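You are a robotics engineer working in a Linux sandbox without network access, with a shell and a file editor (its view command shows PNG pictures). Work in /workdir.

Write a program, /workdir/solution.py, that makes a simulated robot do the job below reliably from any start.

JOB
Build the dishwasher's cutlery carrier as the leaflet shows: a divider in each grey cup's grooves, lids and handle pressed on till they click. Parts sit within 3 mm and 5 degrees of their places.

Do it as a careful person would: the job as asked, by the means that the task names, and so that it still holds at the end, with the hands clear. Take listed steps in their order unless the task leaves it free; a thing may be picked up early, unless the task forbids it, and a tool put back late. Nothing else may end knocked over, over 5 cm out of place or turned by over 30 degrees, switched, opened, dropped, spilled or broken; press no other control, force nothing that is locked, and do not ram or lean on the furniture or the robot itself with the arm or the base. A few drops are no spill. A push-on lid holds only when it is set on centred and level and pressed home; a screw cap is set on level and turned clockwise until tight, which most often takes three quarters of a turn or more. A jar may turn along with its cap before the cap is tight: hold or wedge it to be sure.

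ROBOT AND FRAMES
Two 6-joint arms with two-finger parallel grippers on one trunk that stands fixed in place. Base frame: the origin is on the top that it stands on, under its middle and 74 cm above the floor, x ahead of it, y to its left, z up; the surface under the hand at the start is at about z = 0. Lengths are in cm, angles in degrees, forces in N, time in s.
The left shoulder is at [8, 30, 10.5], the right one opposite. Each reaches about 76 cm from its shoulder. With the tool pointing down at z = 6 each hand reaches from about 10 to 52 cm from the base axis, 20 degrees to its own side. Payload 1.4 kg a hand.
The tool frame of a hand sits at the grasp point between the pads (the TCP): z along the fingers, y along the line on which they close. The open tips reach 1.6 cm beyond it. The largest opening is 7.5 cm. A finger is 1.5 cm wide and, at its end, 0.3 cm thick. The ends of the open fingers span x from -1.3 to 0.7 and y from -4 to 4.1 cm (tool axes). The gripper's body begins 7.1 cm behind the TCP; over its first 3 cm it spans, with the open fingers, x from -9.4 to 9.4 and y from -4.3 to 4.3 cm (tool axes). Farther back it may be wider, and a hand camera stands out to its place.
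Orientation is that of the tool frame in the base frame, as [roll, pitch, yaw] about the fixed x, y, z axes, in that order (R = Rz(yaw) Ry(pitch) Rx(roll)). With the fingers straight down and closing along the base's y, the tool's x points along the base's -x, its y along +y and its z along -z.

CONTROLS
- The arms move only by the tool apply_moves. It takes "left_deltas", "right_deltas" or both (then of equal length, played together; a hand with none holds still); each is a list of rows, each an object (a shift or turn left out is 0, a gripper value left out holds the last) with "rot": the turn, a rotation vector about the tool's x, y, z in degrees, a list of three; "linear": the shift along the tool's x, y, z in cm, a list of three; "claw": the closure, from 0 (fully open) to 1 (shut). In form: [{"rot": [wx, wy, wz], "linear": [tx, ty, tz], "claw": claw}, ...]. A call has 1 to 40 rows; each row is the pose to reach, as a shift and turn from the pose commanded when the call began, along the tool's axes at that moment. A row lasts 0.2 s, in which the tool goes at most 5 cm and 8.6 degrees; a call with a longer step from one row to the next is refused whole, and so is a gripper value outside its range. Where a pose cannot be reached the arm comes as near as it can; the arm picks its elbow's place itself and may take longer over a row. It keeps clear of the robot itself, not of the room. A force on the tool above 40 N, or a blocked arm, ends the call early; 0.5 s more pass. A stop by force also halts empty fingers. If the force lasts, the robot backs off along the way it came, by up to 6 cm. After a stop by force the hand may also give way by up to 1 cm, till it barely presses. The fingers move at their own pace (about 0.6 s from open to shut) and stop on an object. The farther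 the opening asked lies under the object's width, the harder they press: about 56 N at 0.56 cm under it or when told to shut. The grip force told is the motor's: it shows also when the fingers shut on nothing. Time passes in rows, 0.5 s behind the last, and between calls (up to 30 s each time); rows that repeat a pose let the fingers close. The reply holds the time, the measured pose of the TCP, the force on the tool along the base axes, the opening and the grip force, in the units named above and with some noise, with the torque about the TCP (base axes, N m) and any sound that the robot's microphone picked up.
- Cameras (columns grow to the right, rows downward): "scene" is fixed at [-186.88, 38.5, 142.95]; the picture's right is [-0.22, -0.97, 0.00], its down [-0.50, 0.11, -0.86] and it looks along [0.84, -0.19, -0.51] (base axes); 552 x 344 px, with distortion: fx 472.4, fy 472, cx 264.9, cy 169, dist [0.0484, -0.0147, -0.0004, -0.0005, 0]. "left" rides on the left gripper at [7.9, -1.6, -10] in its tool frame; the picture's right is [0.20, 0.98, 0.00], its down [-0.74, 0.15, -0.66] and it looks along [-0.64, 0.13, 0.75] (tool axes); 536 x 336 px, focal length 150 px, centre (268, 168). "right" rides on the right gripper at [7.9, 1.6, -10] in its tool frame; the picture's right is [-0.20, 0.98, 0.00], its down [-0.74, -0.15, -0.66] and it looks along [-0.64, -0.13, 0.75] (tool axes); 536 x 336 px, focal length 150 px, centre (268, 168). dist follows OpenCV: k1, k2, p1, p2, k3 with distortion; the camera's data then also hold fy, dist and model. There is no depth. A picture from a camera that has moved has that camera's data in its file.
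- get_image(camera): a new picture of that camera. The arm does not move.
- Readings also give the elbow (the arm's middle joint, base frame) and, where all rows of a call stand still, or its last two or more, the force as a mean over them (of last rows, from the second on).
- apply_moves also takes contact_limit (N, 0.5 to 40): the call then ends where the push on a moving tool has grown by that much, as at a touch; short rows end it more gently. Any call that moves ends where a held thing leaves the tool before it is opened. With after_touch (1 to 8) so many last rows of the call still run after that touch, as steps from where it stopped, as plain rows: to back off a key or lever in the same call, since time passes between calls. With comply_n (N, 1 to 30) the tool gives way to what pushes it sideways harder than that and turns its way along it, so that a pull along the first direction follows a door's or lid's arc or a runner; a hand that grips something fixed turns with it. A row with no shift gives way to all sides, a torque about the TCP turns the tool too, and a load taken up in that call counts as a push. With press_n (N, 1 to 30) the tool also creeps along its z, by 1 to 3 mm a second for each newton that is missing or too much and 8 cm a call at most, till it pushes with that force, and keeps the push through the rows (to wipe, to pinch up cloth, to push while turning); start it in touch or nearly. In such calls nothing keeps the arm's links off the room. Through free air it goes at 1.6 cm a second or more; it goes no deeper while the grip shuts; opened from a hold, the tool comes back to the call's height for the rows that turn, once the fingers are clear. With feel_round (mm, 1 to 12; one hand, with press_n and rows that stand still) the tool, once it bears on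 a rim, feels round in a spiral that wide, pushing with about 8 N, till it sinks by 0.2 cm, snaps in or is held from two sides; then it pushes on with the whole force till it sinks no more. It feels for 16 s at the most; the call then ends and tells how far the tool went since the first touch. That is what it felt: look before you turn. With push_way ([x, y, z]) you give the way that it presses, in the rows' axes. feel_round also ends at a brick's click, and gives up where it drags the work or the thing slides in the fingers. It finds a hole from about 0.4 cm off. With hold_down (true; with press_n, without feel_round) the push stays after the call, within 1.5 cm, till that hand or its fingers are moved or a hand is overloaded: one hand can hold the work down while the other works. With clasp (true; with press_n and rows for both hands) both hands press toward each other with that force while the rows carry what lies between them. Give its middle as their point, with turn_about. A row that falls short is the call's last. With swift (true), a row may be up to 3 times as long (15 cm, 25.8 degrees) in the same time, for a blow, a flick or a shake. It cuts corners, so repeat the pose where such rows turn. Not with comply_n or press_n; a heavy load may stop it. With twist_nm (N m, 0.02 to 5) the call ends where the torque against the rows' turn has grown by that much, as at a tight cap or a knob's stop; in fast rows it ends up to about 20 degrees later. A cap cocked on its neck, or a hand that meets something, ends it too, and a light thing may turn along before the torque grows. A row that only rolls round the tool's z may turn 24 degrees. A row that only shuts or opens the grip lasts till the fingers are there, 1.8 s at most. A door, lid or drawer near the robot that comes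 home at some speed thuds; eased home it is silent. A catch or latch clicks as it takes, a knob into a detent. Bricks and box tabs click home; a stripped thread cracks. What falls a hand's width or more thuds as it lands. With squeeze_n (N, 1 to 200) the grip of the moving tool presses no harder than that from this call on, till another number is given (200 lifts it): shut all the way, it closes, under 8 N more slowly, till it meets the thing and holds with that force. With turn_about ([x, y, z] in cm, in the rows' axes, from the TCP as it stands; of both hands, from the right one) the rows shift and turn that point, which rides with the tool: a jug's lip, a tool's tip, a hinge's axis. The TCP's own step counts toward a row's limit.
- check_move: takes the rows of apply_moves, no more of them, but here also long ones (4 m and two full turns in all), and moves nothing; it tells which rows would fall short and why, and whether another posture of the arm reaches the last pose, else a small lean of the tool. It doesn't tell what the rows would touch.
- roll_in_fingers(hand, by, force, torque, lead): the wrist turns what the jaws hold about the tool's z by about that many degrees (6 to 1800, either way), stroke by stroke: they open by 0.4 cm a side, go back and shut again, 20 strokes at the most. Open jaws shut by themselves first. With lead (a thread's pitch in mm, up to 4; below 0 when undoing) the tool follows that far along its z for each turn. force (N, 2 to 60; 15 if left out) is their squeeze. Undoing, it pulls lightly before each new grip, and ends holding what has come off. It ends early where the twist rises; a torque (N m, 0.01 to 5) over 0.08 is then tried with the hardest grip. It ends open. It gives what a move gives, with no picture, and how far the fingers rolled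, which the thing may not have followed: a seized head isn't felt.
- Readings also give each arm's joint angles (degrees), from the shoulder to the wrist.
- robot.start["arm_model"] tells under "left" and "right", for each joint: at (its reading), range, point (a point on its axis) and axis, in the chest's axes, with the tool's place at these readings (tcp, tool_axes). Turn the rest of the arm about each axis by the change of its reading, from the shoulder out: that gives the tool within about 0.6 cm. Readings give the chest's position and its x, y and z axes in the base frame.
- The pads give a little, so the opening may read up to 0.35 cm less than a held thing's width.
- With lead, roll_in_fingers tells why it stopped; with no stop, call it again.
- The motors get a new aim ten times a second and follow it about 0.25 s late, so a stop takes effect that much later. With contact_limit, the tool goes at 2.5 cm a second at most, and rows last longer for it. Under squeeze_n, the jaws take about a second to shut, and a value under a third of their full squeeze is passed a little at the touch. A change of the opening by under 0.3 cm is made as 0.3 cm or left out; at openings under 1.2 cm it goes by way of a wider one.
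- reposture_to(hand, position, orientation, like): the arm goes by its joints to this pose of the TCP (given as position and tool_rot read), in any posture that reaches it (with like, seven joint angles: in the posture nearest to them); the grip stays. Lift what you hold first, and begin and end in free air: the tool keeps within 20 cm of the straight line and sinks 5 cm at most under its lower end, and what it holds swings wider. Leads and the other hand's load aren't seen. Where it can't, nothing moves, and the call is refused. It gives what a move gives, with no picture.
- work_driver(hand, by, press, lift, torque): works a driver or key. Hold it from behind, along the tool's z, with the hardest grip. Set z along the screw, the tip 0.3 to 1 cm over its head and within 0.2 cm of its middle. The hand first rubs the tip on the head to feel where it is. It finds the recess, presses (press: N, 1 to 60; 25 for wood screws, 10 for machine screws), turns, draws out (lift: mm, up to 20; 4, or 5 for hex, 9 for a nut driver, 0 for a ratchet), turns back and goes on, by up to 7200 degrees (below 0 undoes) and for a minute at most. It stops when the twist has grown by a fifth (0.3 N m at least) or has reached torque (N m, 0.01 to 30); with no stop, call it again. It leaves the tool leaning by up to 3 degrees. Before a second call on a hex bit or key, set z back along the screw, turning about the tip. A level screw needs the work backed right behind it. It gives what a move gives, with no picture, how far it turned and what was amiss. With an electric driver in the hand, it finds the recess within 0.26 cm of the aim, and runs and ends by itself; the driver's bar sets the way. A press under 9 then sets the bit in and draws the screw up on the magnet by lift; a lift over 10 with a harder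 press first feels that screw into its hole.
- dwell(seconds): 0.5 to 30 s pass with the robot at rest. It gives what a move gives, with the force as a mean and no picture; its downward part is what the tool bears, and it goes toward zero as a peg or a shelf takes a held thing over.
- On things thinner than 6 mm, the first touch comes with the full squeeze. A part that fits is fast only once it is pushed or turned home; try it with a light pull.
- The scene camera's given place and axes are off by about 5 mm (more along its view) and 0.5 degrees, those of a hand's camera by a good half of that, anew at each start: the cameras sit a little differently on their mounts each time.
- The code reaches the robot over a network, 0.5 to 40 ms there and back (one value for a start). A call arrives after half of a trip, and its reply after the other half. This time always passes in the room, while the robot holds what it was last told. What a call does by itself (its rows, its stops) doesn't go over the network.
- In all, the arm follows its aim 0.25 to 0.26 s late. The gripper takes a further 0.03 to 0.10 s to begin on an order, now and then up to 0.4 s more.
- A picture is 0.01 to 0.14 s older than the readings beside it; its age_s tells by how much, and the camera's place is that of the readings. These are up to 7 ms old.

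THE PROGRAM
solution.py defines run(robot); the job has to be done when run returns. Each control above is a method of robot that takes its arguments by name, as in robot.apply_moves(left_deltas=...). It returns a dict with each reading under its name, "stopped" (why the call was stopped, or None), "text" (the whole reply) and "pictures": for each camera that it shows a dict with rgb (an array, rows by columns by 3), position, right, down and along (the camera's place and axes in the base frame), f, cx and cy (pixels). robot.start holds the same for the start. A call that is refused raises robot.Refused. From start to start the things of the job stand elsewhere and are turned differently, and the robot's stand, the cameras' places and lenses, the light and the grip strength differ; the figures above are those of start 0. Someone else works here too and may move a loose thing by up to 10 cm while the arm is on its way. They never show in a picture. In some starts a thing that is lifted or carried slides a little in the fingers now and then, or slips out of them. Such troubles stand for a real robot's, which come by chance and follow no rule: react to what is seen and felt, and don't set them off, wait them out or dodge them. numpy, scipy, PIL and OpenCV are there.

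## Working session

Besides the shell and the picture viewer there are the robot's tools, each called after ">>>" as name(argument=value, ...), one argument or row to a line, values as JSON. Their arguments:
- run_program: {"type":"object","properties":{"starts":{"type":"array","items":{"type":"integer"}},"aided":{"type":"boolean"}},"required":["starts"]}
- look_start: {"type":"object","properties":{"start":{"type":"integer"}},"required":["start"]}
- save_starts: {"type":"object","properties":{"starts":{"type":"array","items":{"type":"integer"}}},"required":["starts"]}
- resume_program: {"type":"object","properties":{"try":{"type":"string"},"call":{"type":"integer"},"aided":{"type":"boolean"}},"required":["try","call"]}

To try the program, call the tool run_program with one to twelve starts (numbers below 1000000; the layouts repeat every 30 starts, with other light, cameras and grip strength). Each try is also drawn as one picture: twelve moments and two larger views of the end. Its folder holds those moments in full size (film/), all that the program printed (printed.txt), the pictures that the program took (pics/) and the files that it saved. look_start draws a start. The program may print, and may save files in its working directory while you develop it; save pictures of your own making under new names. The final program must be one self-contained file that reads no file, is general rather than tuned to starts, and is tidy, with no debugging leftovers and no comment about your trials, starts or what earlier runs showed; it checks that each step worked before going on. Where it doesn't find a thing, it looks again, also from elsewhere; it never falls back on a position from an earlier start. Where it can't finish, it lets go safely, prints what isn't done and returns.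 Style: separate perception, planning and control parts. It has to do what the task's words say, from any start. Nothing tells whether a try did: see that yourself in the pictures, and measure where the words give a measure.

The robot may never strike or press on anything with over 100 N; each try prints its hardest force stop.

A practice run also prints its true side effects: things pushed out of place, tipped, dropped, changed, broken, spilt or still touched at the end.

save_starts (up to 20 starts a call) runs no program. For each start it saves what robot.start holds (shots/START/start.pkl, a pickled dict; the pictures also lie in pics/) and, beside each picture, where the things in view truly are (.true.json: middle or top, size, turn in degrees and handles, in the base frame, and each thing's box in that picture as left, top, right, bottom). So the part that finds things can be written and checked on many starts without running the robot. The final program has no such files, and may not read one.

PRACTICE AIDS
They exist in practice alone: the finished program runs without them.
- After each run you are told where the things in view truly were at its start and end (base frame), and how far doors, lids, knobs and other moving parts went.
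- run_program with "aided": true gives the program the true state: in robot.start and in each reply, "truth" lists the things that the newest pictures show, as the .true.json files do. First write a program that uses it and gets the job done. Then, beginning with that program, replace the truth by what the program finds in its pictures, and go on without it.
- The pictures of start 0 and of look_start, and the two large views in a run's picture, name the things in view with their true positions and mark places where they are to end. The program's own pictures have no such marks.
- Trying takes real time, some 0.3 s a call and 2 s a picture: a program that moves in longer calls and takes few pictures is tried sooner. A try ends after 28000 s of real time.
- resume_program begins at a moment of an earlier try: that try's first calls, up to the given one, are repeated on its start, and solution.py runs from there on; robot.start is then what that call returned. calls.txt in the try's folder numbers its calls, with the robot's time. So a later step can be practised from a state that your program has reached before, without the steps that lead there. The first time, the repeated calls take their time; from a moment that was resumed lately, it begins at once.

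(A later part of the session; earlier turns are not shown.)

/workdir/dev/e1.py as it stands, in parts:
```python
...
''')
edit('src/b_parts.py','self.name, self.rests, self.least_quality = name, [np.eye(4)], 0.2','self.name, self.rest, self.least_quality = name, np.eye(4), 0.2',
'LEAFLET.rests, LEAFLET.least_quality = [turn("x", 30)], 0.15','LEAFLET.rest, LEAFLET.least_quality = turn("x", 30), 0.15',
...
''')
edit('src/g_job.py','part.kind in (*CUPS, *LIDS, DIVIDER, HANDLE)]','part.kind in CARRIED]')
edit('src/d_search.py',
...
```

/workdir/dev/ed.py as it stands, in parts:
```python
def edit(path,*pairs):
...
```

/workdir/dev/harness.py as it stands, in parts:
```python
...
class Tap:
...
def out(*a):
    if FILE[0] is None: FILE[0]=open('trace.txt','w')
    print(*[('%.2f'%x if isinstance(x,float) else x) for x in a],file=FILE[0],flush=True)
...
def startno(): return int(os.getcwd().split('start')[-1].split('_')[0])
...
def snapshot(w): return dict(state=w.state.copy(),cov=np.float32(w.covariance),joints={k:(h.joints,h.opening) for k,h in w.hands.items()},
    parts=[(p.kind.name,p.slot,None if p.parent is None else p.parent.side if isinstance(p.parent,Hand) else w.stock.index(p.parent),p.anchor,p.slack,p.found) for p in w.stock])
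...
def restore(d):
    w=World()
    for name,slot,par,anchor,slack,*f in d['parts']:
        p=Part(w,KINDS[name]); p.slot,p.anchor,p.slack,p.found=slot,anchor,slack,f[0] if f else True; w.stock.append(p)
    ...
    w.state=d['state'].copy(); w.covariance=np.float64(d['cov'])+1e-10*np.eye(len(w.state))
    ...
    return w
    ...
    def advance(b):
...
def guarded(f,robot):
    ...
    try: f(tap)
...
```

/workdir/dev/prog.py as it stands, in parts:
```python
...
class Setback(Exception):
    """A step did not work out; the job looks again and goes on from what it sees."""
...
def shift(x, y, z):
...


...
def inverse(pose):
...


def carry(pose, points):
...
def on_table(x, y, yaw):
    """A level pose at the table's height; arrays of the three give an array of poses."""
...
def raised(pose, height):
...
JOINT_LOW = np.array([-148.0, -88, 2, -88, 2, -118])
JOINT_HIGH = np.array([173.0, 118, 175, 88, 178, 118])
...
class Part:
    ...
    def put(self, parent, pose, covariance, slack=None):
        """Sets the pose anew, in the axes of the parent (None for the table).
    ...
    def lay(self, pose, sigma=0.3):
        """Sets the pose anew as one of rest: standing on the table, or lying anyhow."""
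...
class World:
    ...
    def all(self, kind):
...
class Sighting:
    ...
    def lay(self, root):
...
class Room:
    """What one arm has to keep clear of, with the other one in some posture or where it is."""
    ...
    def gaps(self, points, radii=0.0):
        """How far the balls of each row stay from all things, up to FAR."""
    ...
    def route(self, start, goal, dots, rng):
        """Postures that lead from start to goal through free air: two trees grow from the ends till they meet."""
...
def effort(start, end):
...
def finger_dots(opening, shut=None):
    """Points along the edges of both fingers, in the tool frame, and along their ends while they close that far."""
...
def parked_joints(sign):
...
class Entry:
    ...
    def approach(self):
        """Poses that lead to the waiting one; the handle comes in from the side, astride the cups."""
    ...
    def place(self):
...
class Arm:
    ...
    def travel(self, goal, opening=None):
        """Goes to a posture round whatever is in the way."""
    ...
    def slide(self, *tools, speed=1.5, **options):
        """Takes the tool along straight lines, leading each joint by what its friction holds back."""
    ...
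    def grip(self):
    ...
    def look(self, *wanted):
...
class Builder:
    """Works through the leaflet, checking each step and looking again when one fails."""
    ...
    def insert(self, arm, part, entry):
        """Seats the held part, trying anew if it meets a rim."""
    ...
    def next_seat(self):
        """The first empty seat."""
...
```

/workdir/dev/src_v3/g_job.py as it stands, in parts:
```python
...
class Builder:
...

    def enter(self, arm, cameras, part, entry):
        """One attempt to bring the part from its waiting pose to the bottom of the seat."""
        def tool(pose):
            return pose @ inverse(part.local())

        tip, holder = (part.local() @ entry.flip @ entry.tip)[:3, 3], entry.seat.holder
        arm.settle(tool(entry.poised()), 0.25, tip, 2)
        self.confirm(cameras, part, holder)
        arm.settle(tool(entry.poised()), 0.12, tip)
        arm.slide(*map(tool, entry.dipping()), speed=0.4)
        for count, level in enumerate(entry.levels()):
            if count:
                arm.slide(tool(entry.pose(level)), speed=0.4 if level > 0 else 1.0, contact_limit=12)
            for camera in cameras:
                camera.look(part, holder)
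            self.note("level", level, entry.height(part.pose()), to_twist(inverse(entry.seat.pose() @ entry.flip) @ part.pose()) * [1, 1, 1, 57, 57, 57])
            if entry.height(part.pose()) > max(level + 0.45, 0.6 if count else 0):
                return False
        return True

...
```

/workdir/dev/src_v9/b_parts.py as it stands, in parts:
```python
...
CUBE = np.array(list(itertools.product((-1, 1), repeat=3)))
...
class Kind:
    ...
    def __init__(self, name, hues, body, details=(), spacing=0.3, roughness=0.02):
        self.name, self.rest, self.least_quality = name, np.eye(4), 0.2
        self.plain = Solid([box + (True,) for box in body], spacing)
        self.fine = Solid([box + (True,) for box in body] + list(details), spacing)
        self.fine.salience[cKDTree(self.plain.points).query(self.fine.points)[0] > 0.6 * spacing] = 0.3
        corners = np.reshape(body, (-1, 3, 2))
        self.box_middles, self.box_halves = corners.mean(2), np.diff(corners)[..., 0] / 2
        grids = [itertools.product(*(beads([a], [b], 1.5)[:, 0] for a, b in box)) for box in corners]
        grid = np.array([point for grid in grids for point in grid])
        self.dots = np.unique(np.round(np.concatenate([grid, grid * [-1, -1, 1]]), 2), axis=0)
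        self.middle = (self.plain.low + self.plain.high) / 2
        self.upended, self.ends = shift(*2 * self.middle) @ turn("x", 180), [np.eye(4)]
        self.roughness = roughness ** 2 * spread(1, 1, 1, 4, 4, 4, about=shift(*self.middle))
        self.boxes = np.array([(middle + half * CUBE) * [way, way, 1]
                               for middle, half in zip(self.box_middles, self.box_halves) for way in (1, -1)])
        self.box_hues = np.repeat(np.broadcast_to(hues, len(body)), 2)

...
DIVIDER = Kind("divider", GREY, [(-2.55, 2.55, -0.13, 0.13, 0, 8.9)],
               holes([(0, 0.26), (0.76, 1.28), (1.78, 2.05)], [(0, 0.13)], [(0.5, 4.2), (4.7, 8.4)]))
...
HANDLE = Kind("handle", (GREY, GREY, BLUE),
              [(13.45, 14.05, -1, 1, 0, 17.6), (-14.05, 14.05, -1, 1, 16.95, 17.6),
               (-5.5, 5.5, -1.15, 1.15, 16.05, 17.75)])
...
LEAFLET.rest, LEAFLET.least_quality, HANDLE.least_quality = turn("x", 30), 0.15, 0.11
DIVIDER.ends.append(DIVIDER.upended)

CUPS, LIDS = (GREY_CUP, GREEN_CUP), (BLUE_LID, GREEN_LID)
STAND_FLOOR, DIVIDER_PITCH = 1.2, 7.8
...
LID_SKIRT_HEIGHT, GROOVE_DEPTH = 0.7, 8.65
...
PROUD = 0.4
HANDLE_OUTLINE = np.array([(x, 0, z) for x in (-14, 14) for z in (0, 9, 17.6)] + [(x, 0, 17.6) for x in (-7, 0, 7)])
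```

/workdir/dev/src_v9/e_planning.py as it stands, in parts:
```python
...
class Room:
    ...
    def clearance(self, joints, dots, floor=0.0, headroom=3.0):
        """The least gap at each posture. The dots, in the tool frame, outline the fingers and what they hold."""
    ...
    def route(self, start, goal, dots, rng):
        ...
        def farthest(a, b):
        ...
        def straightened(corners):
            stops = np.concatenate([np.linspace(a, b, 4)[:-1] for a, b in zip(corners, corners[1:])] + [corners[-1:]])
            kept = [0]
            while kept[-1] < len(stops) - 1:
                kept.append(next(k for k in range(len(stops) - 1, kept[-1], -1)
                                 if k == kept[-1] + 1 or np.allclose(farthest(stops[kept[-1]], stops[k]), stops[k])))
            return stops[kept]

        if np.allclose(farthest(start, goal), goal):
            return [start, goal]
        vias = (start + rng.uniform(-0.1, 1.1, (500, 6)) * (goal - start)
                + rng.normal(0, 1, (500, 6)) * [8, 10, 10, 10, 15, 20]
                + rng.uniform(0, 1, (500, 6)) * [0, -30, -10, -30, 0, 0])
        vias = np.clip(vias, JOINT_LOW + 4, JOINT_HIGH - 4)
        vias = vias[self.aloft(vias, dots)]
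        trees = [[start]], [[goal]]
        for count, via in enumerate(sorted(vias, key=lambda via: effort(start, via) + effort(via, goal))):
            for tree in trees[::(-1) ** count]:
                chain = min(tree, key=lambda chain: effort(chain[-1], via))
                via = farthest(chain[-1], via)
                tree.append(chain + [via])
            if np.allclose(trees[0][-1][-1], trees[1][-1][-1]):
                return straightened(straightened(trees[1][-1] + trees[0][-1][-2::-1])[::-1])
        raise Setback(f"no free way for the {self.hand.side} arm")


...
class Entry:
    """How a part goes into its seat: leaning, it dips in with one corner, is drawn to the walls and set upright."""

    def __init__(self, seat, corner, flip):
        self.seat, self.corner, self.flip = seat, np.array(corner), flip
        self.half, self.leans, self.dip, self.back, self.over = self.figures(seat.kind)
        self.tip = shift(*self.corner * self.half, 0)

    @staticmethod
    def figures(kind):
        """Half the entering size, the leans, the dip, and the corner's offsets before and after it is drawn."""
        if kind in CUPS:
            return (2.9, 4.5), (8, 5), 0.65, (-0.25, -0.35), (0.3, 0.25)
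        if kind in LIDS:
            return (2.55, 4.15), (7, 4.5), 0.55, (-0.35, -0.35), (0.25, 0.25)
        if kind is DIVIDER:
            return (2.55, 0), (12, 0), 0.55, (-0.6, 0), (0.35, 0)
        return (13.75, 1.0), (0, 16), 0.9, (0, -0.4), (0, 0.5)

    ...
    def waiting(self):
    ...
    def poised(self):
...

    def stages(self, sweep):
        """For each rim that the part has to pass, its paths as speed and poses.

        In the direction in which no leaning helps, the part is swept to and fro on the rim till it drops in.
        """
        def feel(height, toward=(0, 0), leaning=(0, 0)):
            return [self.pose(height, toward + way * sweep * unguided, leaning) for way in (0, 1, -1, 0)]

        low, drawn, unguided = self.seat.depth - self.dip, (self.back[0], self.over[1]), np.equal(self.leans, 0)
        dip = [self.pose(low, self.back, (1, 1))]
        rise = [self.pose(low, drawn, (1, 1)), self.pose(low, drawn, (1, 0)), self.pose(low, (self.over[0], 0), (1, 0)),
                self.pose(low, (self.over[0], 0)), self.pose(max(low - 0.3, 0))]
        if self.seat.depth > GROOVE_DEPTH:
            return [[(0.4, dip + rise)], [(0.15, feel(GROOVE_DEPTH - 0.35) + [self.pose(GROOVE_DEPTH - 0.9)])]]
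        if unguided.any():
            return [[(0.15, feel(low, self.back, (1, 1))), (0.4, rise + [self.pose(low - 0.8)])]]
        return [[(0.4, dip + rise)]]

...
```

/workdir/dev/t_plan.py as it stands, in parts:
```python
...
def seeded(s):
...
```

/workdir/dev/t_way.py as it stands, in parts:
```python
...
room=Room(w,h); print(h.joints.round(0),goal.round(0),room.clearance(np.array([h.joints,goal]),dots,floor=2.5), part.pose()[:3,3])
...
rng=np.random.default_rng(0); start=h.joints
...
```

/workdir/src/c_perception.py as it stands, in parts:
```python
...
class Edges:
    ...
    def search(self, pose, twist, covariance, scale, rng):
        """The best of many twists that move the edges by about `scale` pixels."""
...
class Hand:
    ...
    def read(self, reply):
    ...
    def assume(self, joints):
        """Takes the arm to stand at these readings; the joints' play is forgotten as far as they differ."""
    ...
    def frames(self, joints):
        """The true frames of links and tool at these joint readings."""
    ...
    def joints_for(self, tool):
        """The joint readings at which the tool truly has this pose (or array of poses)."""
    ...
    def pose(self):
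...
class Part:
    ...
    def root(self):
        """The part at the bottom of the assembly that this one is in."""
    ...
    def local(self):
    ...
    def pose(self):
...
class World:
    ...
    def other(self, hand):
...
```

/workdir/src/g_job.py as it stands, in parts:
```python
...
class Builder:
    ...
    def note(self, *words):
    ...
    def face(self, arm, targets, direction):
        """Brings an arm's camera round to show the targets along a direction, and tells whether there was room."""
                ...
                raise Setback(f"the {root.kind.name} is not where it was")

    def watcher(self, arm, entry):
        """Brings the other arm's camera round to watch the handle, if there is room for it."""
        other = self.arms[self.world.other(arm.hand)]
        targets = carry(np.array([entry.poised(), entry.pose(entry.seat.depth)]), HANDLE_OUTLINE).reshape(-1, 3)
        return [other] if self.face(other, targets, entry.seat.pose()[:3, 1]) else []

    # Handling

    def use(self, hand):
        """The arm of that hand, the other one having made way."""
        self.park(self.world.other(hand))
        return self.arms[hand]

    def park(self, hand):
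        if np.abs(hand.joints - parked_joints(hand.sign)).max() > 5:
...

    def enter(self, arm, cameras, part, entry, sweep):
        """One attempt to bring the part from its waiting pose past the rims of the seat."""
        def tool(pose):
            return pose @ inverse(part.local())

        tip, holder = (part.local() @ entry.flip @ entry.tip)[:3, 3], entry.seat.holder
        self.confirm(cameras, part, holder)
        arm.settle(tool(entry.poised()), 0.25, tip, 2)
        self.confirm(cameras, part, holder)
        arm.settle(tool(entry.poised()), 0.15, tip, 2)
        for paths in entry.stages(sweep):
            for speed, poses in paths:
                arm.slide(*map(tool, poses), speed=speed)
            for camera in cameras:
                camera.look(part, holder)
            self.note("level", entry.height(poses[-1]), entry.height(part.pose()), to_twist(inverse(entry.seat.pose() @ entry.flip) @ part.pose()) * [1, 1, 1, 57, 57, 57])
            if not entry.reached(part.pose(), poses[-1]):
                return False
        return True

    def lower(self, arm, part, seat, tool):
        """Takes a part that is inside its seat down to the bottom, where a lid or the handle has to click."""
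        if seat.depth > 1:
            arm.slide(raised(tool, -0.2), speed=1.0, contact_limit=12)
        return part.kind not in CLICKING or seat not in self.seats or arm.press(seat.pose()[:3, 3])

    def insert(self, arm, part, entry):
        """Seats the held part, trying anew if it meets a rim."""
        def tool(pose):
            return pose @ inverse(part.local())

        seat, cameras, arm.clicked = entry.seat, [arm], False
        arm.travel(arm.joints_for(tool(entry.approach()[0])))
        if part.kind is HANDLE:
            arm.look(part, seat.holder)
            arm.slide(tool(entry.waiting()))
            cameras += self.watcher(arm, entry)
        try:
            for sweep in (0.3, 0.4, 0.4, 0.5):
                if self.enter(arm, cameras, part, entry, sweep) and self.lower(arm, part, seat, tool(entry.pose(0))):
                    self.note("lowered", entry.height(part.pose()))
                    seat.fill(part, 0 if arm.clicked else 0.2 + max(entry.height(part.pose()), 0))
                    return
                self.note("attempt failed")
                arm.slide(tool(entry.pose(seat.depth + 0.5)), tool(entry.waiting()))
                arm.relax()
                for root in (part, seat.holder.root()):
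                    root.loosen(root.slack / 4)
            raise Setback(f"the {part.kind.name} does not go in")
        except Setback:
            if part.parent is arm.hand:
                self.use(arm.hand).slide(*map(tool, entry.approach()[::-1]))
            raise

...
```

```bash
cd /workdir/dev && cat t_route.py t_plan.py; grep -vE "^   #" ../runs/023_start95/trace.txt | awk '/CHECKPOINT.*green/,/CHECKPOINT 143/' | cut -c1-170 | sed -E 's/ +/ /g'
```

```text
from view import *
P=load('012_start32'); w=world_of(P[34]); h=w.hands['left']; part=w.load(h)
h.grip=min(grips_of(GREY_CUP),key=lambda g:sum(gap(g.pose,inverse(part.local()))))
fr=w.all(FRAME)[0]; way=np.sign(fr.pose()[1,0])
seat=Seat(GREY_CUP,fr,shift(way*BAY_PITCH*-.5,0,FRAME_FLOOR),2.5,np.eye(6))
step=choose_step(w,[part],seat,0)
goal=h.joints_for(step.place.entry.approach()[0]@inverse(part.local()))
room=Room(w,h); load_=(part.kind,part.local())
print(h.joints,goal)
if __name__=='__main__':
  dots=np.concatenate([finger_dots(.23),carry(part.local(),part.kind.dots)])
  for k in range(4):
    t=time.time(); c=room.route(h.joints,goal,dots,w.rng); print(np.array(c),time.time()-t, h.frames(np.array(c))[-1][:,:3,3])
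  sys.exit()
  t=time.time(); g=room.clearance(path,.23,load_,2.5); print(time.time()-t,len(path)); print(g)
  print(h.frames(path)[-1][::3,:3,3])
  print([(p.kind.name,p.pose()[:2,3].round(0)) for p in w.parts])
from t_feat import *
def seeded(s):
    class R: start=pickle.load(open(f'/workdir/shots/{s}/start.pkl','rb'))
    b=Builder(R); T=things(s); place_truth(b.world,T)
    for t in T:
        if 'leaflet' in t['name']: b.world.missing()[0].lay(on_table(*t['centre'][:2],t['yaw']%180)@shift(0,9.6,0)@turn('x',30))
    for h in b.arms: h.assume(parked_joints(h.sign))
    return b
if __name__=='__main__':
 for s in eval(sys.argv[1]):
    b=seeded(s); txt=['']; t0=time.time()
    def pitch(g): return np.degrees(np.arccos(-g.pose[2,2]))*np.sign(-g.pose[2,0]*-1)
    def carry_out(m):
        if m.place.entry:
            seat=m.place.entry.seat; txt[0]+=' %s'%f'{m.hand.side[0]}{pitch(m.grip):+.0f}/{m.cost:.1f}'.ljust(9); m.part.put(seat.holder,seat.local,seat.play); seat.part=m.part
        else: txt[0]+=f' ({m.hand.side[0]}>{m.place.pose[0,3]:.0f},{m.place.pose[1,3]:.0f})'; m.part.lay(m.place.pose)
    def haul(m):
        p=m.place.pose@inverse(m.part.pose())@b.frame.pose(); o=b.frame.pose(); txt[0]+=f' [{m.hand.side[0]}{m.cost:.0f} {o[0,3]:.0f},{o[1,3]:.0f},{heading(o)%180:.0f}>{p[0,3]:.0f},{p[1,3]:.0f},{heading(p)%180:.0f}]'; b.frame.lay(p)
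    def seek(root,seat=None): root.lay(on_table(30,25,0)); txt[0]+=' ?'
    b.carry_out,b.haul,b.seek=carry_out,haul,seek
    for n in range(25):
        try:
            if not b.advance(): break
        except Setback as e:
            seat=b.next_seat(); p=[p for p in b.world.stock if p.kind is seat.kind and all(p is not o.part for o in b.seats)][0]
            p.put(seat.holder,seat.local,seat.play); seat.part=p; txt[0]+=' --------'
    print('%2d'%s,txt[0],'%.0fs'%(time.time()-t0),flush=True)
CHECKPOINT 96 green cup
[184.6 #96] green cup right cost 4.37 [ 0. -4.35 8.9 ] [-1 1]
 pic37 #98 t=188.3 r jump 0.15 0.27 green_cup0:0.30/383/0.97 BAD e=[ 0.67 3.1 -0. ] -16.8 tilt 0.0/0 others 0.91 0.95 0.00 0.00 0.00
[188.3 #98] SETBACK Setback('the green cup is not where it was')
 pic39 #102 t=198.7 l jump 0.12 0.62 others 0.64 0.67 0.70 0.71 0.80 0.66
 pic41 #105 t=203.2 l jump 0.22 0.07 others 0.79 0.78 0.69 0.70 0.45 0.88
 pic43 #108 t=208.1 l jump 0.07 0.12 others 0.80 0.87 0.00 0.00 0.00 0.00
 find green_cup0 True 3 pics ['0.77', '0.23', '0.18', '0.50', '0.60', '0.64', '0.29', '0.34', '0.62', '0.59', '0.58', '0.00'] [39.28 8.7 ] 83 err [-1.12 -0.3 ] 5s
[216.5 #109] green cup right cost 3.67 [ 0. -4.35 8.9 ] [-1 1]
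 pic44 #111 t=220.8 r jump 0.28 0.46 green_cup0:0.84/410/0.91 e=[-1.11 -0.27 -0.01] -0.5 tilt 0.0/0 others 0.80 0.90 0.00 0.00 0.00
 pic45 #113 t=222.4 r jump 0.05 0.05 green_cup0:0.83/408/0.91 e=[-1.11 -0.27 -0. ] -0.5 tilt 0.0/0 others 0.86 0.96 0.00 0.00 0.00
[227.3 #117] width 0.23
[227.3 #117] SETBACK Setback("out of the right arm's reach")
[227.3 #117] green cup right cost 0.45 [ 0.04 -4.35 9.14] [34. 14.]
 pic46 #119 t=230.6 r jump 0.09 0.24 green_cup0:0.87/363/0.79 e=[-1.11 -0.26 0.03] -0.5 tilt 1.1/1 others 0.81 0.91 0.00 0.00 0.00
 pic47 #123 t=235.7 r jump 0.11 0.12 green_cup0:0.87/409/0.97 e=[-0.99 -0.31 0. ] 0.1 tilt 0.0/0 others 0.84 0.90 0.00 0.00 0.00
[235.7 #123] green cup right cost 2.94 [ 0. -4.35 8.9 ] [-1 1]
 pic48 #125 t=237.3 r jump 0.17 0.33 green_cup0:0.85/431/0.97 e=[-0.99 -0.3 0. ] 0.0 tilt 0.0/0 others 0.84 0.89 0.00 0.00 0.00
 pic49 #127 t=239.0 r jump 0.20 0.11 green_cup0:0.85/446/0.95 e=[-0.99 -0.29 0. ] 0.0 tilt 0.0/0 others 0.84 0.92 0.00 0.00 0.00
[243.2 #130] width 0.23
 pic50 #132 t=244.7 r jump 0.00 0.01 green_cup0:0.87/396/0.77 e=[0.24 0.98 2.56] -0.2 tilt 1.3/3 others 0.38 0.36 0.00 0.00 0.00
 pic51 #134 t=250.3 r jump 0.12 0.15 green_cup0:0.87/391/0.77 e=[-0.99 -0.08 -0.09] -0.4 tilt 8.2/8 frame0:0.73/170/0.16 e=[-1.07 -0.18 0. ] -0.0 tilt 0.0/0 others 0.
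 pic52 #136 t=251.9 r jump 0.05 0.18 green_cup0:0.87/391/0.77 e=[-0.99 -0.1 -0.09] -0.7 tilt 9.5/9 frame0:0.70/196/0.16 e=[-1.07 -0.18 0. ] -0.0 tilt 0.0/0 others 0.
 pic53 #139 t=257.3 r jump 0.06 0.07 green_cup0:0.85/356/0.65 e=[-0.97 -0.12 -0.03] -0.8 tilt 0.2/0 frame0:0.62/178/0.18 e=[-0.97 -0.08 0. ] -0.0 tilt 0.0/0 others 0.
[257.3 #139] level 1.50 1.48 [0.01 0.06 1.46 0.13 0.15 0.21]
[258.9 #140] lowered -0.03
 pic54 #143 t=262.0 r jump 0.06 0.24 green_cup0:0.84/368/0.81 e=[-0.97 -0.08 -0.03] 0.1 tilt 0.0/0 others 0.69 0.83 0.75 0.82 0.73
CHECKPOINT 143 divider
```

```bash
cd /workdir/dev && cat > gen_routes.py <<'E'
from t_plan import *
from harness import snapshot
CASES=[]
for s in eval(sys.argv[1]):
    b=seeded(s); w=b.world
    def go(h,goal,opening,tag):
        load=w.load(h); dots=finger_dots(opening)
        if load: dots=np.concatenate([dots,carry(load.local(),load.kind.dots)])
        d=snapshot(w); d['cov']=None
        CASES.append((f'{s} {tag}',d,h.side,h.joints.copy(),goal,dots)); h.joints=goal
    def carry_out(m):
        h=m.hand; o=w.other(h); part=m.part
        if np.abs(o.joints-parked_joints(o.sign)).max()>5: go(o,parked_joints(o.sign),3,'park')
        go(h,h.joints_for(part.pose()@m.grip.pose@m.grip.back),m.grip.opening,'to '+part.kind.name)
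        T=part.pose()@m.grip.pose; part.put(h,inverse(m.grip.pose),np.eye(6)*1e-4); room=Room(w,h)
        for k in range(4):
            T=raised(T,3); h.joints=h.joints_for(T)
            if room.gaps(carry(part.pose(),part.kind.dots)[None])[0]>.1: break
        if m.place is None: raise Setback('x')
        go(h,h.joints_for((m.place.entry.approach()[0] if m.place.entry else raised(m.place.pose,3))@m.grip.pose),m.grip.width,'with '+part.kind.name)
        if m.place.entry: seat=m.place.entry.seat; part.put(seat.holder,seat.local,seat.play); seat.part=part
        else: part.lay(m.place.pose)
        h.joints=h.joints_for(m.place.pose@m.grip.pose@m.grip.back)
    def haul(m): b.frame.lay(m.place.pose@inverse(m.part.pose())@b.frame.pose()); [h.assume(parked_joints(h.sign)) for h in b.arms]
    def seek(root,seat=None): root.lay(on_table(30,25,0))
    b.carry_out,b.haul,b.seek=carry_out,haul,seek
    for n in range(25):
        try:
            if not b.advance(): break
        except Setback as e:
            seat=b.next_seat(); p=[p for p in w.stock if p.kind is seat.kind and all(p is not o.part for o in b.seats)][0]
            p.put(seat.holder,seat.local,seat.play); seat.part=p; [h.assume(parked_joints(h.sign)) for h in b.arms]
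pickle.dump(CASES,open(sys.argv[2],'wb')); print(len(CASES))
E
cat > t_routes.py <<'E'
from harness import *
C=pickle.load(open(sys.argv[1],'rb')); seeds=int(sys.argv[2]); bad={}; T=[]; L=[]
only=set(pickle.load(open(sys.argv[3],'rb'))) if len(sys.argv)>3 else None; hard=[]
for k,(tag,d,side,start,goal,dots) in enumerate(C):
    if only is not None and k not in only: continue
    d=dict(d); d['cov']=np.eye(len(d['state'])); w=restore(d); h=w.hands[side]; room=Room(w,h); worst=0
    for seed in range(seeds):
        t0=time.process_time()
        try: r=room.route(start,goal,dots,np.random.default_rng(seed)); L.append(sum(effort(a,b) for a,b in zip(r,r[1:])))
        except Setback: bad[tag]=bad.get(tag,0)+1
        T.append(time.process_time()-t0); worst=max(worst,T[-1])
    if worst>1.2: hard.append(k)
if only is None: pickle.dump(hard,open(sys.argv[1]+'.hard','wb'))
print(len(T),'routes; cpu mean %.2f max %.1f; effort %.0f'%(np.mean(T),max(T),np.mean(L)),len(hard),'hard; failed',sum(bad.values()),bad)
E
export OMP_NUM_THREADS=1 OPENBLAS_NUM_THREADS=1
(python3 gen_routes.py "range(0,15)" ra.pkl && python3 t_routes.py ra.pkl 1) > ra.txt 2>&1 &
(python3 gen_routes.py "range(15,30)" rb.pkl && python3 t_routes.py rb.pkl 1) > rb.txt 2>&1; wait; cat ra.txt rb.txt
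```

```text
433
433 routes; cpu mean 0.22 max 5.3; effort 76 14 hard; failed 3 {'6 with grey cup': 1, '14 with grey cup': 2}
425
425 routes; cpu mean 0.16 max 2.9; effort 79 7 hard; failed 0 {}
```

```bash
cd /workdir/dev && export OMP_NUM_THREADS=1 OPENBLAS_NUM_THREADS=1
python3 t_routes.py ra.pkl 5 ra.pkl.hard > ra.txt & python3 t_routes.py rb.pkl 5 rb.pkl.hard > rb.txt; wait; cat ra.txt rb.txt
cd /workdir && python3 - <<'E'
import sys; sys.path.insert(0,'dev')
from ed import edit
edit('src/e_planning.py',
'''        if np.allclose(farthest(start, goal), goal):
            return [start, goal]
''',
'''        def way_up(end):
            """The highest way out of an end that mainly swings the shoulder back."""
            tries = end + rng.normal(0, 1, (12, 6)) * [5, 5, 8, 8, 5, 5] + [0, -25, 0, -5, 0, 0]
            tops = np.array([farthest(end, top) for top in np.clip(tries, JOINT_LOW + 4, JOINT_HIGH - 4)])
            return [end, tops[carry(self.hand.frames(tops)[-1], dots)[..., 2].min(1).argmax()]]

        if np.allclose(farthest(start, goal), goal):
            return [start, goal]
''',
'''        trees = [[start]], [[goal]]
''',
'''        trees = [[[end], way_up(end)] for end in (start, goal)]
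''')
E
python3 dev/build.py; cd dev; python3 t_routes.py ra.pkl 5 ra.pkl.hard > ra.txt & python3 t_routes.py rb.pkl 5 rb.pkl.hard > rb.txt; wait; cat ra.txt rb.txt; python3 t_way.py | sed -n 3,10p
```

```text
70 routes; cpu mean 2.31 max 5.5; effort 124 13 hard; failed 12 {'5 with grey cup': 1, '6 with grey cup': 2, '14 with grey cup': 8, '14 with green cup': 1}
35 routes; cpu mean 1.64 max 3.3; effort 128 7 hard; failed 0 {}
70 routes; cpu mean 1.79 max 5.6; effort 126 13 hard; failed 4 {'5 with grey cup': 1, '14 with grey cup': 2, '14 with green cup': 1}
35 routes; cpu mean 1.45 max 4.1; effort 128 6 hard; failed 0 {}
0 4 2.5
1 4 3.9
2 4 2.8
3 4 2.6
4 4 2.6
5 4 2.1
6 4 3.1
7 no free way for the right arm 4.3
```

```bash
cd /workdir && export OMP_NUM_THREADS=1 OPENBLAS_NUM_THREADS=1 && python3 - <<'E'
import sys; sys.path.insert(0,'dev')
from ed import edit
edit('src/e_planning.py',
'''                chain = min(tree, key=lambda chain: effort(chain[-1], via))
''',
'''                chain = min(tree, key=lambda chain: effort(chain[-1], via) + 40 * rng.random())
''')
E
python3 dev/build.py; cd dev; python3 t_routes.py ra.pkl 5 ra.pkl.hard > ra.txt & python3 t_routes.py rb.pkl 5 rb.pkl.hard > rb.txt; wait; cat ra.txt rb.txt; python3 t_way.py | sed -n 3,10p | tr '\n' ';'
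cat > t_way2.py <<'E'
from harness import *
C=pickle.load(open('ra.pkl','rb'))
for k in pickle.load(open('ra.pkl.hard','rb')):
    tag,d,side,start,goal,dots=C[k]; d=dict(d); d['cov']=np.eye(len(d['state'])); w=restore(d); h=w.hands[side]; room=Room(w,h)
    print(tag,side,start.round(0),goal.round(0),room.clearance(np.array([start,goal]),dots,floor=2.5).round(2),h.frames(np.array([start,goal]))[-1][:,:3,3].round(0).tolist())
E
python3 t_way2.py
```

```text
70 routes; cpu mean 1.84 max 5.3; effort 126 12 hard; failed 4 {'5 with grey cup': 1, '14 with grey cup': 2, '14 with green cup': 1}
35 routes; cpu mean 1.16 max 3.0; effort 130 4 hard; failed 0 {}
0 4 2.5;1 4 4.4;2 4 3.0;3 4 3.1;4 4 3.5;5 4 2.8;6 4 5.2;7 no free way for the right arm 5.5;1 with grey cup left [ -0.  -9. 113.  59.  93.   9.] [ 73.  17.  82.  56.  89. -21.] [0.5  1.16] [[32.0, 30.0, 12.0], [19.0, -9.0, 13.0]]
1 with grey cup left [ 24. -27. 125.  69. 101.  41.] [ 83.  23.  74.  59.  93. -12.] [0.5  1.16] [[22.0, 23.0, 12.0], [13.0, -12.0, 14.0]]
2 with green cup right [ 72.  32.  62.  68.  84. -17.] [  5. -14. 114.  67.  84.   8.] [0.5  1.01] [[19.0, 12.0, 12.0], [27.0, -26.0, 13.0]]
3 with grey cup right [ 85.  33.  60.  74. 102.  48.] [ 32. -22. 119.  68.  90.  37.] [0.5  1.16] [[10.0, 13.0, 12.0], [21.0, -17.0, 13.0]]
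5 with grey cup right [ 67.  58.  19.  72.  82. -12.] [ 45. -35. 126.  66. 103.  48.] [0.5  1.16] [[26.0, 21.0, 12.0], [19.0, -18.0, 14.0]]
6 with grey cup right [ 86.  26.  72.  65.  84. -16.] [ 50. -25. 122.  64. 102.  52.] [0.5  1.16] [[9.0, 11.0, 12.0], [20.0, -14.0, 13.0]]
9 with grey cup right [ 71.  45.  44.  62.  79. -18.] [ 28. -22. 121.  57.  59. -56.] [0.5  1.16] [[22.0, 21.0, 12.0], [25.0, -14.0, 14.0]]
10 with grey cup right [ 92. -23. 122.  79.  79. -83.] [-18. -21. 118.  70.  79. -11.] [0.5  1.16] [[7.0, -13.0, 12.0], [24.0, -34.0, 14.0]]
10 with grey cup right [59. 17. 85. 61. 89. -1.] [-37. -20. 118.  68.  73. -29.] [0.5  1.16] [[25.0, 2.0, 12.0], [24.0, -40.0, 14.0]]
11 with grey cup left [ 34. -12. 115.  61.  97.  26.] [ 75.  28.  65.  76.  90. -24.] [0.5  1.16] [[26.0, 16.0, 12.0], [18.0, -8.0, 14.0]]
11 with grey cup left [12. 41. 51. 65. 97. 16.] [ 53. -18. 120.  58.  75. -34.] [0.5 0.5] [[54.0, 20.0, 12.0], [19.0, 10.0, 12.0]]
14 with grey cup right [ 59.  43.  46.  68.  80. -21.] [ 61. -20. 118.  73. 118.  90.] [0.5  1.16] [[30.0, 13.0, 12.0], [20.0, -13.0, 13.0]]
14 with grey cup right [ 74.  48.  35.  74.  77. -28.] [ 61. -34. 126.  79. 118.  89.] [0.5  1.16] [[19.0, 19.0, 12.0], [17.0, -18.0, 13.0]]
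14 with green cup right [62. 29. 68. 66. 90.  2.] [ 16. -37. 125.  71.  75. -44.] [0.5  1.01] [[26.0, 8.0, 12.0], [21.0, -25.0, 14.0]]
```

```bash
cd /workdir && export OMP_NUM_THREADS=1 OPENBLAS_NUM_THREADS=1 && sed -i 's/ + 40 \* rng.random())/)/' src/e_planning.py && python3 dev/build.py && cd dev && cat > t_way3.py <<'E'
from harness import *
import inspect,textwrap
src=textwrap.dedent(inspect.getsource(Room.route)).replace('raise Setback(f"no free way for the {self.hand.side} arm")','print("   vias",len(vias),[(len(t),self.hand.frames(np.array([c[-1] for c in t]))[-1][:,2,3].max().round(1),np.abs(t[1][-1]-t[0][0]).max().round(0)) for t in trees])')
exec(src,vars(prog)); Room.route=prog.route
C=pickle.load(open('ra.pkl','rb'))
for k in pickle.load(open('ra.pkl.hard','rb')):
    tag,d,side,start,goal,dots=C[k]
    if tag.split()[0] not in ('5','14'): continue
    d=dict(d); d['cov']=np.eye(len(d['state'])); w=restore(d); h=w.hands[side]; room=Room(w,h); print(tag)
    for seed in range(6): room.route(start,goal,dots,np.random.default_rng(seed))
    for end in (start,goal):
        print(room.clearance(end+np.arange(0,31,3)[:,None]*[0,-1,0,0,0,0],dots,floor=2.5).round(2))
E
python3 t_way3.py
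```

```text
5 with grey cup
   vias 320 [(322, np.float64(79.1), np.float64(33.0)), (322, np.float64(14.2), np.float64(2.0))]
[0.5  3.11 4.   4.   4.   4.   4.   4.   4.   4.   4.  ]
[1.16 0.99 0.87 0.79 0.78 1.08 1.83 2.75 3.7  4.   4.  ]
14 with grey cup
[0.5  2.79 4.   4.   4.   4.   4.   4.   4.   4.   4.  ]
[1.16 0.95 0.81 0.75 0.84 1.95 3.28 4.   4.   4.   4.  ]
14 with grey cup
   vias 271 [(273, np.float64(71.3), np.float64(33.0)), (273, np.float64(13.7), np.float64(2.0))]
   vias 290 [(292, np.float64(76.9), np.float64(44.0)), (292, np.float64(13.5), np.float64(2.0))]
   vias 296 [(298, np.float64(78.2), np.float64(29.0)), (298, np.float64(13.6), np.float64(4.0))]
[0.5  2.82 4.   4.   4.   4.   4.   4.   4.   4.   4.  ]
[1.16 0.94 0.77 0.66 0.61 0.64 1.41 2.42 3.42 3.93 3.83]
14 with green cup
   vias 311 [(313, np.float64(72.7), np.float64(34.0)), (313, np.float64(15.0), np.float64(4.0))]
[0.5 2.5 4.  4.  4.  4.  4.  4.  4.  4.  4. ]
[1.01 0.99 0.85 0.73 0.63 0.55 0.5  0.46 0.45 0.49 0.94]
```

```bash
cd /workdir && export OMP_NUM_THREADS=1 OPENBLAS_NUM_THREADS=1 && python3 - <<'E'
import sys; sys.path.insert(0,'dev')
from ed import edit
edit('src/e_planning.py',
('        def way_up(end):','        if np.allclose(farthest(start, goal), goal):'),
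'''        def ways_out(end):
            """Chains of short steps from an end, each upward and to where there is most room."""
            chains = [[end]]
            for _ in range(6):
                tries = np.clip(chains[-1][-1] + rng.normal(0, 3, (80, 6)), JOINT_LOW + 2, JOINT_HIGH - 2)
                merits = self.clearance(tries, dots, floor=2.5) + self.hand.frames(tries)[-1][:, 2, 3] / 4
                chains.append(chains[-1] + [farthest(chains[-1][-1], tries[merits.argmax()])])
            return chains

''',
'''        trees = [[[end], way_up(end)] for end in (start, goal)]
''','''        trees = ways_out(start), ways_out(goal)
''')
E
sed -n '/def route/,/raise Setback/p' src/e_planning.py | sed -n 18,40p
python3 dev/build.py; cd dev; python3 t_routes.py ra.pkl 5 ra.pkl.hard > ra.txt & python3 t_routes.py rb.pkl 5 rb.pkl.hard > rb.txt; wait; cat ra.txt rb.txt; python3 t_way.py | sed -n 3,10p | tr '\n' ';'
```

```text
            return stops[kept]

        def ways_out(end):
            """Chains of short steps from an end, each upward and to where there is most room."""
            chains = [[end]]
            for _ in range(6):
                tries = np.clip(chains[-1][-1] + rng.normal(0, 3, (80, 6)), JOINT_LOW + 2, JOINT_HIGH - 2)
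                merits = self.clearance(tries, dots, floor=2.5) + self.hand.frames(tries)[-1][:, 2, 3] / 4
                chains.append(chains[-1] + [farthest(chains[-1][-1], tries[merits.argmax()])])
            return chains

        if np.allclose(farthest(start, goal), goal):
            return [start, goal]
        vias = (start + rng.uniform(-0.1, 1.1, (500, 6)) * (goal - start)
                + rng.normal(0, 1, (500, 6)) * [8, 10, 10, 10, 15, 20]
                + rng.uniform(0, 1, (500, 6)) * [0, -30, -10, -30, 0, 0])
        vias = np.clip(vias, JOINT_LOW + 4, JOINT_HIGH - 4)
        vias = vias[self.aloft(vias, dots)]
        trees = ways_out(start), ways_out(goal)
        for count, via in enumerate(sorted(vias, key=lambda via: effort(start, via) + effort(via, goal))):
            for tree in trees[::(-1) ** count]:
                chain = min(tree, key=lambda chain: effort(chain[-1], via))
                via = farthest(chain[-1], via)
70 routes; cpu mean 0.84 max 1.6; effort 123 3 hard; failed 0 {}
35 routes; cpu mean 1.01 max 2.3; effort 131 4 hard; failed 0 {}
0 4 0.8;1 4 0.7;2 4 0.8;3 4 0.7;4 4 0.7;5 4 1.1;6 4 0.8;7 4 0.7;
```

```bash
cd /workdir && python3 - <<'E'
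import re,glob,numpy as np
for f in sorted(glob.glob('runs/0[12][0-9]_start*/trace.txt')):
    if int(f[5:8])<15: continue
    L=open(f).read().split('\n'); res=[]; first=False
    for i,l in enumerate(L):
        if re.search(r'\] divider (left|right) cost',l): first=True
        m=re.search(r'divider\d:(\S+) e=\[([^\]]*)\].*?tilt 1[0-4]\.\d/\d+ grey_cup\d:\S+ e=\[([^\]]*)\]',l)
        if m and first:
            nxt=[x for x in L[i+1:i+6] if x.startswith('  pic')]
            m2=nxt and re.search(r'divider\d:(\S+) e=\[([^\]]*)\].*?tilt 1[0-4]\.\d/\d+ grey_cup\d:\S+ e=\[([^\]]*)\]',nxt[0]); m=m2 or m
            d=np.float64(m[2].split())-np.float64(m[3].split()); res.append('%s%.2f(%.2f)'%('',d[2],np.hypot(*d[:2]))); first=False
    if res: print(f[5:-10],' '.join(res),'fails',sum('attempt failed' in l for l in L))
E
```

```text
015_start35 -0.10(0.04) -0.12(0.03) -0.04(0.02) fails 0
015_start36 -0.17(0.14) -0.08(0.10) -0.10(0.16) fails 0
015_start38 -0.08(0.03) -0.10(0.22) -0.10(0.09) fails 1
015_start43 -0.17(0.06) 0.05(0.17) -0.07(0.20) fails 0
015_start45 -0.08(0.05) -0.16(0.08) -0.02(0.09) fails 0
015_start46 0.27(0.27) -0.06(0.14) -0.07(0.08) fails 0
015_start51 -0.07(0.09) -0.06(0.15) -0.08(0.13) fails 2
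015_start55 -0.07(0.08) 0.03(0.32) -0.13(0.16) fails 12
019_start70 0.00(0.10) -0.04(0.06) fails 0
019_start71 -0.08(0.39) -0.06(0.03) -0.08(0.16) fails 0
019_start73 0.31(0.24) fails 0
019_start74 -0.02(0.10) -0.14(0.08) fails 0
019_start77 -0.09(0.16) -0.06(0.06) fails 0
019_start79 -0.08(0.06) 0.00(0.17) -0.04(0.17) fails 0
020_start70 -0.07(0.15) 0.00(0.04) 0.00(0.08) fails 0
020_start71 -0.06(0.04) -0.01(0.05) -0.16(0.13) fails 0
020_start72 0.12(0.38) 0.25(0.33) -0.15(0.08) fails 0
020_start73 0.00(0.11) -0.08(0.06) fails 0
020_start74 -0.09(0.20) 0.01(0.11) fails 0
020_start77 -0.06(0.02) -0.09(0.27) 0.24(0.49) 0.02(0.80) fails 17
020_start79 -0.08(0.17) -0.09(0.02) fails 2
021_start72 0.47(0.25) -0.07(0.19) -0.09(0.07) fails 9
021_start80 -0.01(0.19) 0.01(0.26) fails 1
021_start81 -0.14(0.19) 0.01(0.10) -0.04(0.15) fails 1
021_start86 0.08(0.55) -0.58(0.63) -0.34(0.76) -0.29(0.84) -0.07(0.76) -0.11(0.09) -0.04(0.08) fails 20
021_start87 -0.09(0.14) -0.07(0.02) fails 0
021_start89 0.08(0.11) -0.01(0.05) -0.18(0.08) fails 0
023_start104 -0.04(0.16) 0.34(0.17) 0.48(0.21) 0.45(0.46) 0.74(0.85) 0.06(0.21) fails 16
023_start107 0.01(0.25) 0.02(0.25) fails 0
023_start95 -0.06(0.12) -0.20(0.05) -0.05(0.07) fails 0
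```

```bash
cd /workdir && python3 - <<'E'
import sys; sys.path.insert(0,'dev')
from ed import edit
edit('src/e_planning.py',
'''    """How a part goes into its seat: leaning, it dips in with one corner, is drawn to the walls and set upright."""

    def __init__(self, seat, corner, flip):
        self.seat, self.corner, self.flip = seat, np.array(corner), flip
        self.half, self.leans, self.dip, self.back, self.over = self.figures(seat.kind)
''',
'''    """How a part goes into its seat: leaning, it dips in with one corner, is drawn to the walls and set upright.

    More leeway makes the sideways motions wider.
    """

    def __init__(self, seat, corner, flip, leeway=1.0):
        self.seat, self.corner, self.flip = seat, np.array(corner), flip
        self.half, self.leans, self.dip, *offsets = self.figures(seat.kind)
        (self.back, self.over), self.sweep = leeway * np.array(offsets), leeway * 0.3
''',
'    def stages(self, sweep):','    def stages(self):',
'toward + way * sweep * unguided','toward + way * self.sweep * unguided')
edit('src/b_parts.py',
'''        self.middle = (self.plain.low + self.plain.high) / 2
''','''        self.middle = (self.plain.low + self.plain.high) / 2
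        self.outline = self.middle + CUBE * (self.plain.high - self.middle)
''',
'''DIVIDER.ends.append(DIVIDER.upended)
''','''DIVIDER.ends.append(DIVIDER.upended)
HANDLE.outline = np.array([(x, 0, z) for x in (-14, 14) for z in (0, 9, 17.6)] + [(x, 0, 17.6) for x in (-7, 0, 7)])
''',
'''HANDLE_OUTLINE = np.array([(x, 0, z) for x in (-14, 14) for z in (0, 9, 17.6)] + [(x, 0, 17.6) for x in (-7, 0, 7)])
''','')
edit('src/g_job.py',
('    def watcher(self, arm, entry):','    # Handling'),
'''    def watcher(self, arm, entry):
        """Brings the other arm's camera round to watch an entry from the side, if there is room for it."""
        other, poses = self.arms[self.world.other(arm.hand)], np.array([entry.poised(), entry.pose(entry.seat.depth)])
        targets = carry(poses, entry.seat.kind.outline).reshape(-1, 3)
        return [other] if self.face(other, targets, arm.hand.pose()[:3, 1]) else []

''',
'def enter(self, arm, cameras, part, entry, sweep):','def enter(self, arm, cameras, part, entry):',
'entry.stages(sweep)','entry.stages()',
'''        if seat.depth > 1:
            arm.slide(raised(tool, -0.2)''','''        if seat.depth > GROOVE_DEPTH:
            self.park(self.world.other(arm.hand))
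        if seat.depth > 1:
            arm.slide(raised(tool, -0.2)''',
('    def insert(self, arm, part, entry):','                    self.note("lowered"'),
'''    def insert(self, arm, part, entry):
        """Seats the held part. If it meets a rim, it is tried anew with more leeway and both cameras on it."""
        def tool(pose):
            return pose @ inverse(part.local())

        seat, arm.clicked = entry.seat, False
        arm.travel(arm.joints_for(tool(entry.approach()[0])))
        if part.kind is HANDLE:
            arm.look(part, seat.holder)
            arm.slide(tool(entry.waiting()))
        try:
            for leeway in (1, 1.2, 1.4, 1.7):
                entry = Entry(seat, entry.corner, entry.flip, leeway)
                cameras = [arm] + (self.watcher(arm, entry) if part.kind is HANDLE or leeway > 1 else [])
                if self.enter(arm, cameras, part, entry) and self.lower(arm, part, seat, tool(entry.pose(0))):
''')
E
sed -n '/    def lower/,/    def carry_out/p' src/g_job.py; python3 dev/build.py; cat dev/drops.py; cat dev/ed.py
```

```text
    def lower(self, arm, part, seat, tool):
        """Takes a part that is inside its seat down to the bottom, where a lid or the handle has to click."""
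        if seat.depth > GROOVE_DEPTH:
            self.park(self.world.other(arm.hand))
        if seat.depth > 1:
            arm.slide(raised(tool, -0.2), speed=1.0, contact_limit=12)
        return part.kind not in CLICKING or seat not in self.seats or arm.press(seat.pose()[:3, 3])

    def insert(self, arm, part, entry):
        """Seats the held part. If it meets a rim, it is tried anew with more leeway and both cameras on it."""
        def tool(pose):
            return pose @ inverse(part.local())

        seat, arm.clicked = entry.seat, False
        arm.travel(arm.joints_for(tool(entry.approach()[0])))
        if part.kind is HANDLE:
            arm.look(part, seat.holder)
            arm.slide(tool(entry.waiting()))
        try:
            for leeway in (1, 1.2, 1.4, 1.7):
                entry = Entry(seat, entry.corner, entry.flip, leeway)
                cameras = [arm] + (self.watcher(arm, entry) if part.kind is HANDLE or leeway > 1 else [])
                if self.enter(arm, cameras, part, entry) and self.lower(arm, part, seat, tool(entry.pose(0))):
                    self.note("lowered", entry.height(part.pose()))
                    seat.fill(part, 0 if arm.clicked else 0.2 + max(entry.height(part.pose()), 0))
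                    return
                self.note("attempt failed")
                arm.slide(tool(entry.pose(seat.depth + 0.5)), tool(entry.waiting()))
                arm.relax()
                for root in (part, seat.holder.root()):
                    root.loosen(root.slack / 4)
            raise Setback(f"the {part.kind.name} does not go in")
        except Setback:
            if part.parent is arm.hand:
                self.use(arm.hand).slide(*map(tool, entry.approach()[::-1]))
            raise

    def carry_out(self, step):
"""practice only: lets a carried part go on purpose, to exercise the recovery"""
from harness import *
ARMED=[]   # (kind, fraction)
def install():
    play0=Arm.play
    def play(s,postures,opening=None,**o):
        part=s.world.load(s.hand)
        if part and ARMED and ARMED[0][0] is part.kind and len(postures)>8 and opening is None and not o:
            k=max(1,int(ARMED.pop(0)[1]*len(postures))); postures=list(postures)
            out('DROP',part.kind.name,k,len(postures))
            apply0=s.robot.apply_moves
            def apply(**kw):
                rows=kw[s.side+'_deltas']; del rows[k+4:]; rows[min(k,len(rows))-1]['claw']=float(max(0,1-(s.hand.opening+.7)/7.5))
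                apply0(**kw); return apply0(**{s.side+'_deltas':[{'claw':1.0}]})
            class R:
                Refused=s.robot.Refused; apply_moves=staticmethod(apply)
            real=s.robot; s.robot=R
            try: return play0(s,postures[:k+4])
            finally: s.robot=real
        return play0(s,postures,opening,**o)
    Arm.play=play
def tip_out(b,arm,part,axis,rng):
    """carries the held part over a free spot, tilts it and lets go"""
    w=b.world; room=Room(w,arm.hand,other_at=parked_joints(-arm.hand.sign)); dots=np.r_[finger_dots(arm.hand.opening+1.5),carry(part.local(),part.kind.dots)]
    spots=Mover(w,part).spots(count=3)
    for k in range(3000):
        spot=spots[rng.integers(len(spots))].pose if spots and k<1500 else on_table(rng.uniform(20,40),rng.uniform(-30,10),rng.uniform(0,360))
        lo,hi=(100,150) if part.kind in LIDS and k<1200 else (50,90)
        P=spot@turn(axis,rng.choice([-1,1])*rng.uniform(lo,hi))@shift(*-part.kind.middle); P[2,3]+=rng.uniform(1,6+k/200)-carry(P,part.kind.dots)[:,2].min()
        j=arm.hand.joints_for(P@inverse(part.local()))
        if joint_room(j)>5 and room.clearance(j[None],dots)[0]>1:
            try: arm.travel(j)
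            except Setback: continue
            out('TIP OUT',part.kind.name,P[:3,3],P[2,2]); arm.play([arm.aim]*5,min(arm.hand.opening+1.5,7.5)); return
    out('no tip-out pose')
def show_truth(part,tag):
    t,c=truth_of(part,TRUTH); out('  TRUTH',tag,part.kind.name,t and (t['centre'],t['tilt']),'model',c,'%.0f'%np.degrees(np.arccos(np.clip(part.pose()[2,2],-1,1))))
def quick(robot):
    rng=np.random.default_rng(startno()); b=Builder(robot); b.survey(); w=b.world; seat0=b.next_seat()
    order=[(DIVIDER,'x'),(BLUE_LID,'x'),(HANDLE,'x'),(GREY_CUP,'y')]; k=startno()%4
    for kind,axis in order[k:]+order[:k]:
        m=min([Mover(w,p) for p in w.all(kind)],key=lambda m:m.taking.min()); part=m.part; hand,grip=m.options[m.taking.argmin()]
        seat=b.racks.get(part) or (seat0 if kind is GREY_CUP else Seat(kind,w.all(GREEN_CUP)[0],shift(0,0,9.3),.7,spread(.03,.03,.02,.2,.2,.4)))
        try: arm=b.use(hand); b.take(arm,part,grip); tip_out(b,arm,part,axis,rng)
        except Setback as e: out('SETBACK',e)
        b.setbacks=1
        for _ in range(7):
            try:
                if part.parent in b.arms:
                    if kind is not GREY_CUP and not part.parent.grip.makeshift: step=b.put_away(part); step=step if step.cost<np.inf else b.step_with(part,seat)
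                    else: step=b.step_with(part,seat)
                else:
                    if not part.found: b.seek(part,seat); show_truth(part,'found')
                    if not part.tumbled: out('UPRIGHT'); break
                    step=choose_step(w,[part],seat,0) if kind is not BLUE_LID else Step()
                    if step.cost==np.inf: step=choose_rescue(w,part,.7*b.setbacks)
                if step.cost==np.inf: out('NO WAY'); break
                if part.parent in b.arms and step.hand is not part.parent: b.hand_over(step)
                else: b.carry_out(step)
                if part.parent not in b.arms: out('RECOVERED',kind.name); show_truth(part,'end'); break
            except Setback as e: out('SETBACK',e); b.setbacks+=1
        if part.parent in b.arms: b.let_go(b.arms[part.parent],part)
    b.leave()
def job(plan):
    """the real job, with drops: plan = [(kind, 'x' | 'y' | fraction of the way)]"""
    def run(robot):
        install(); rng=np.random.default_rng(startno()); insert0=Builder.insert; todo=list(plan)
        def insert(b,arm,part,entry):
            if todo and todo[0][0] is part.kind:
                how=todo.pop(0)[1]
                if isinstance(how,str): tip_out(b,arm,part,how,rng)
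                else: ARMED[:]=[(part.kind,how)]
            return insert0(b,arm,part,entry)
        Builder.insert=insert; prog.run(robot)
    return run
def edit(path,*pairs):
    path='/workdir/'+path; s=open(path).read()
    for a,b in zip(pairs[::2],pairs[1::2]):
        if isinstance(a,tuple):
            assert s.count(a[0])==1,(path,'start',s.count(a[0]),a[0]); i=s.index(a[0]); j=s.index(a[1],i+1) if a[1] else len(s); s=s[:i]+b+s[j:]
        else:
            assert s.count(a)==1,(path,s.count(a),a); s=s.replace(a,b)
    open(path,'w').write(s)
```

```bash
cd /workdir && cat > solution.py <<'E'
import sys; sys.path.insert(0,'/workdir/dev')
from harness import *
CFG['calls']=1
def run(robot):
    rng=np.random.default_rng(startno()); enter0,insert0,watch0=Builder.enter,Builder.insert,Builder.watcher; S={}
    def insert(b,arm,part,entry):
        S['skip']=0 if b.setbacks else rng.integers(1,4); S['bias']=not b.setbacks
        return insert0(b,arm,part,entry)
    def watcher(b,arm,entry):
        if S['skip']: return []
        r=watch0(b,arm,entry); out('WATCH',len(r)); return r
    def enter(b,arm,cams,part,entry):
        if S['skip']:
            S['skip']-=1
            if S['bias']:
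                arm.look(part,entry.seat.holder); S['bias']=False
                if part.kind is DIVIDER: part.anchor=shift(rng.uniform(-.4,.4),0,-.55)@part.anchor
            return False
        ok=enter0(b,arm,cams,part,entry); out('REAL',part.kind.name,entry.sweep/.3,ok); return ok
    Builder.enter,Builder.insert,Builder.watcher=enter,insert,watcher
    guarded(prog.run,robot)
E
```

```text
(no output)
```

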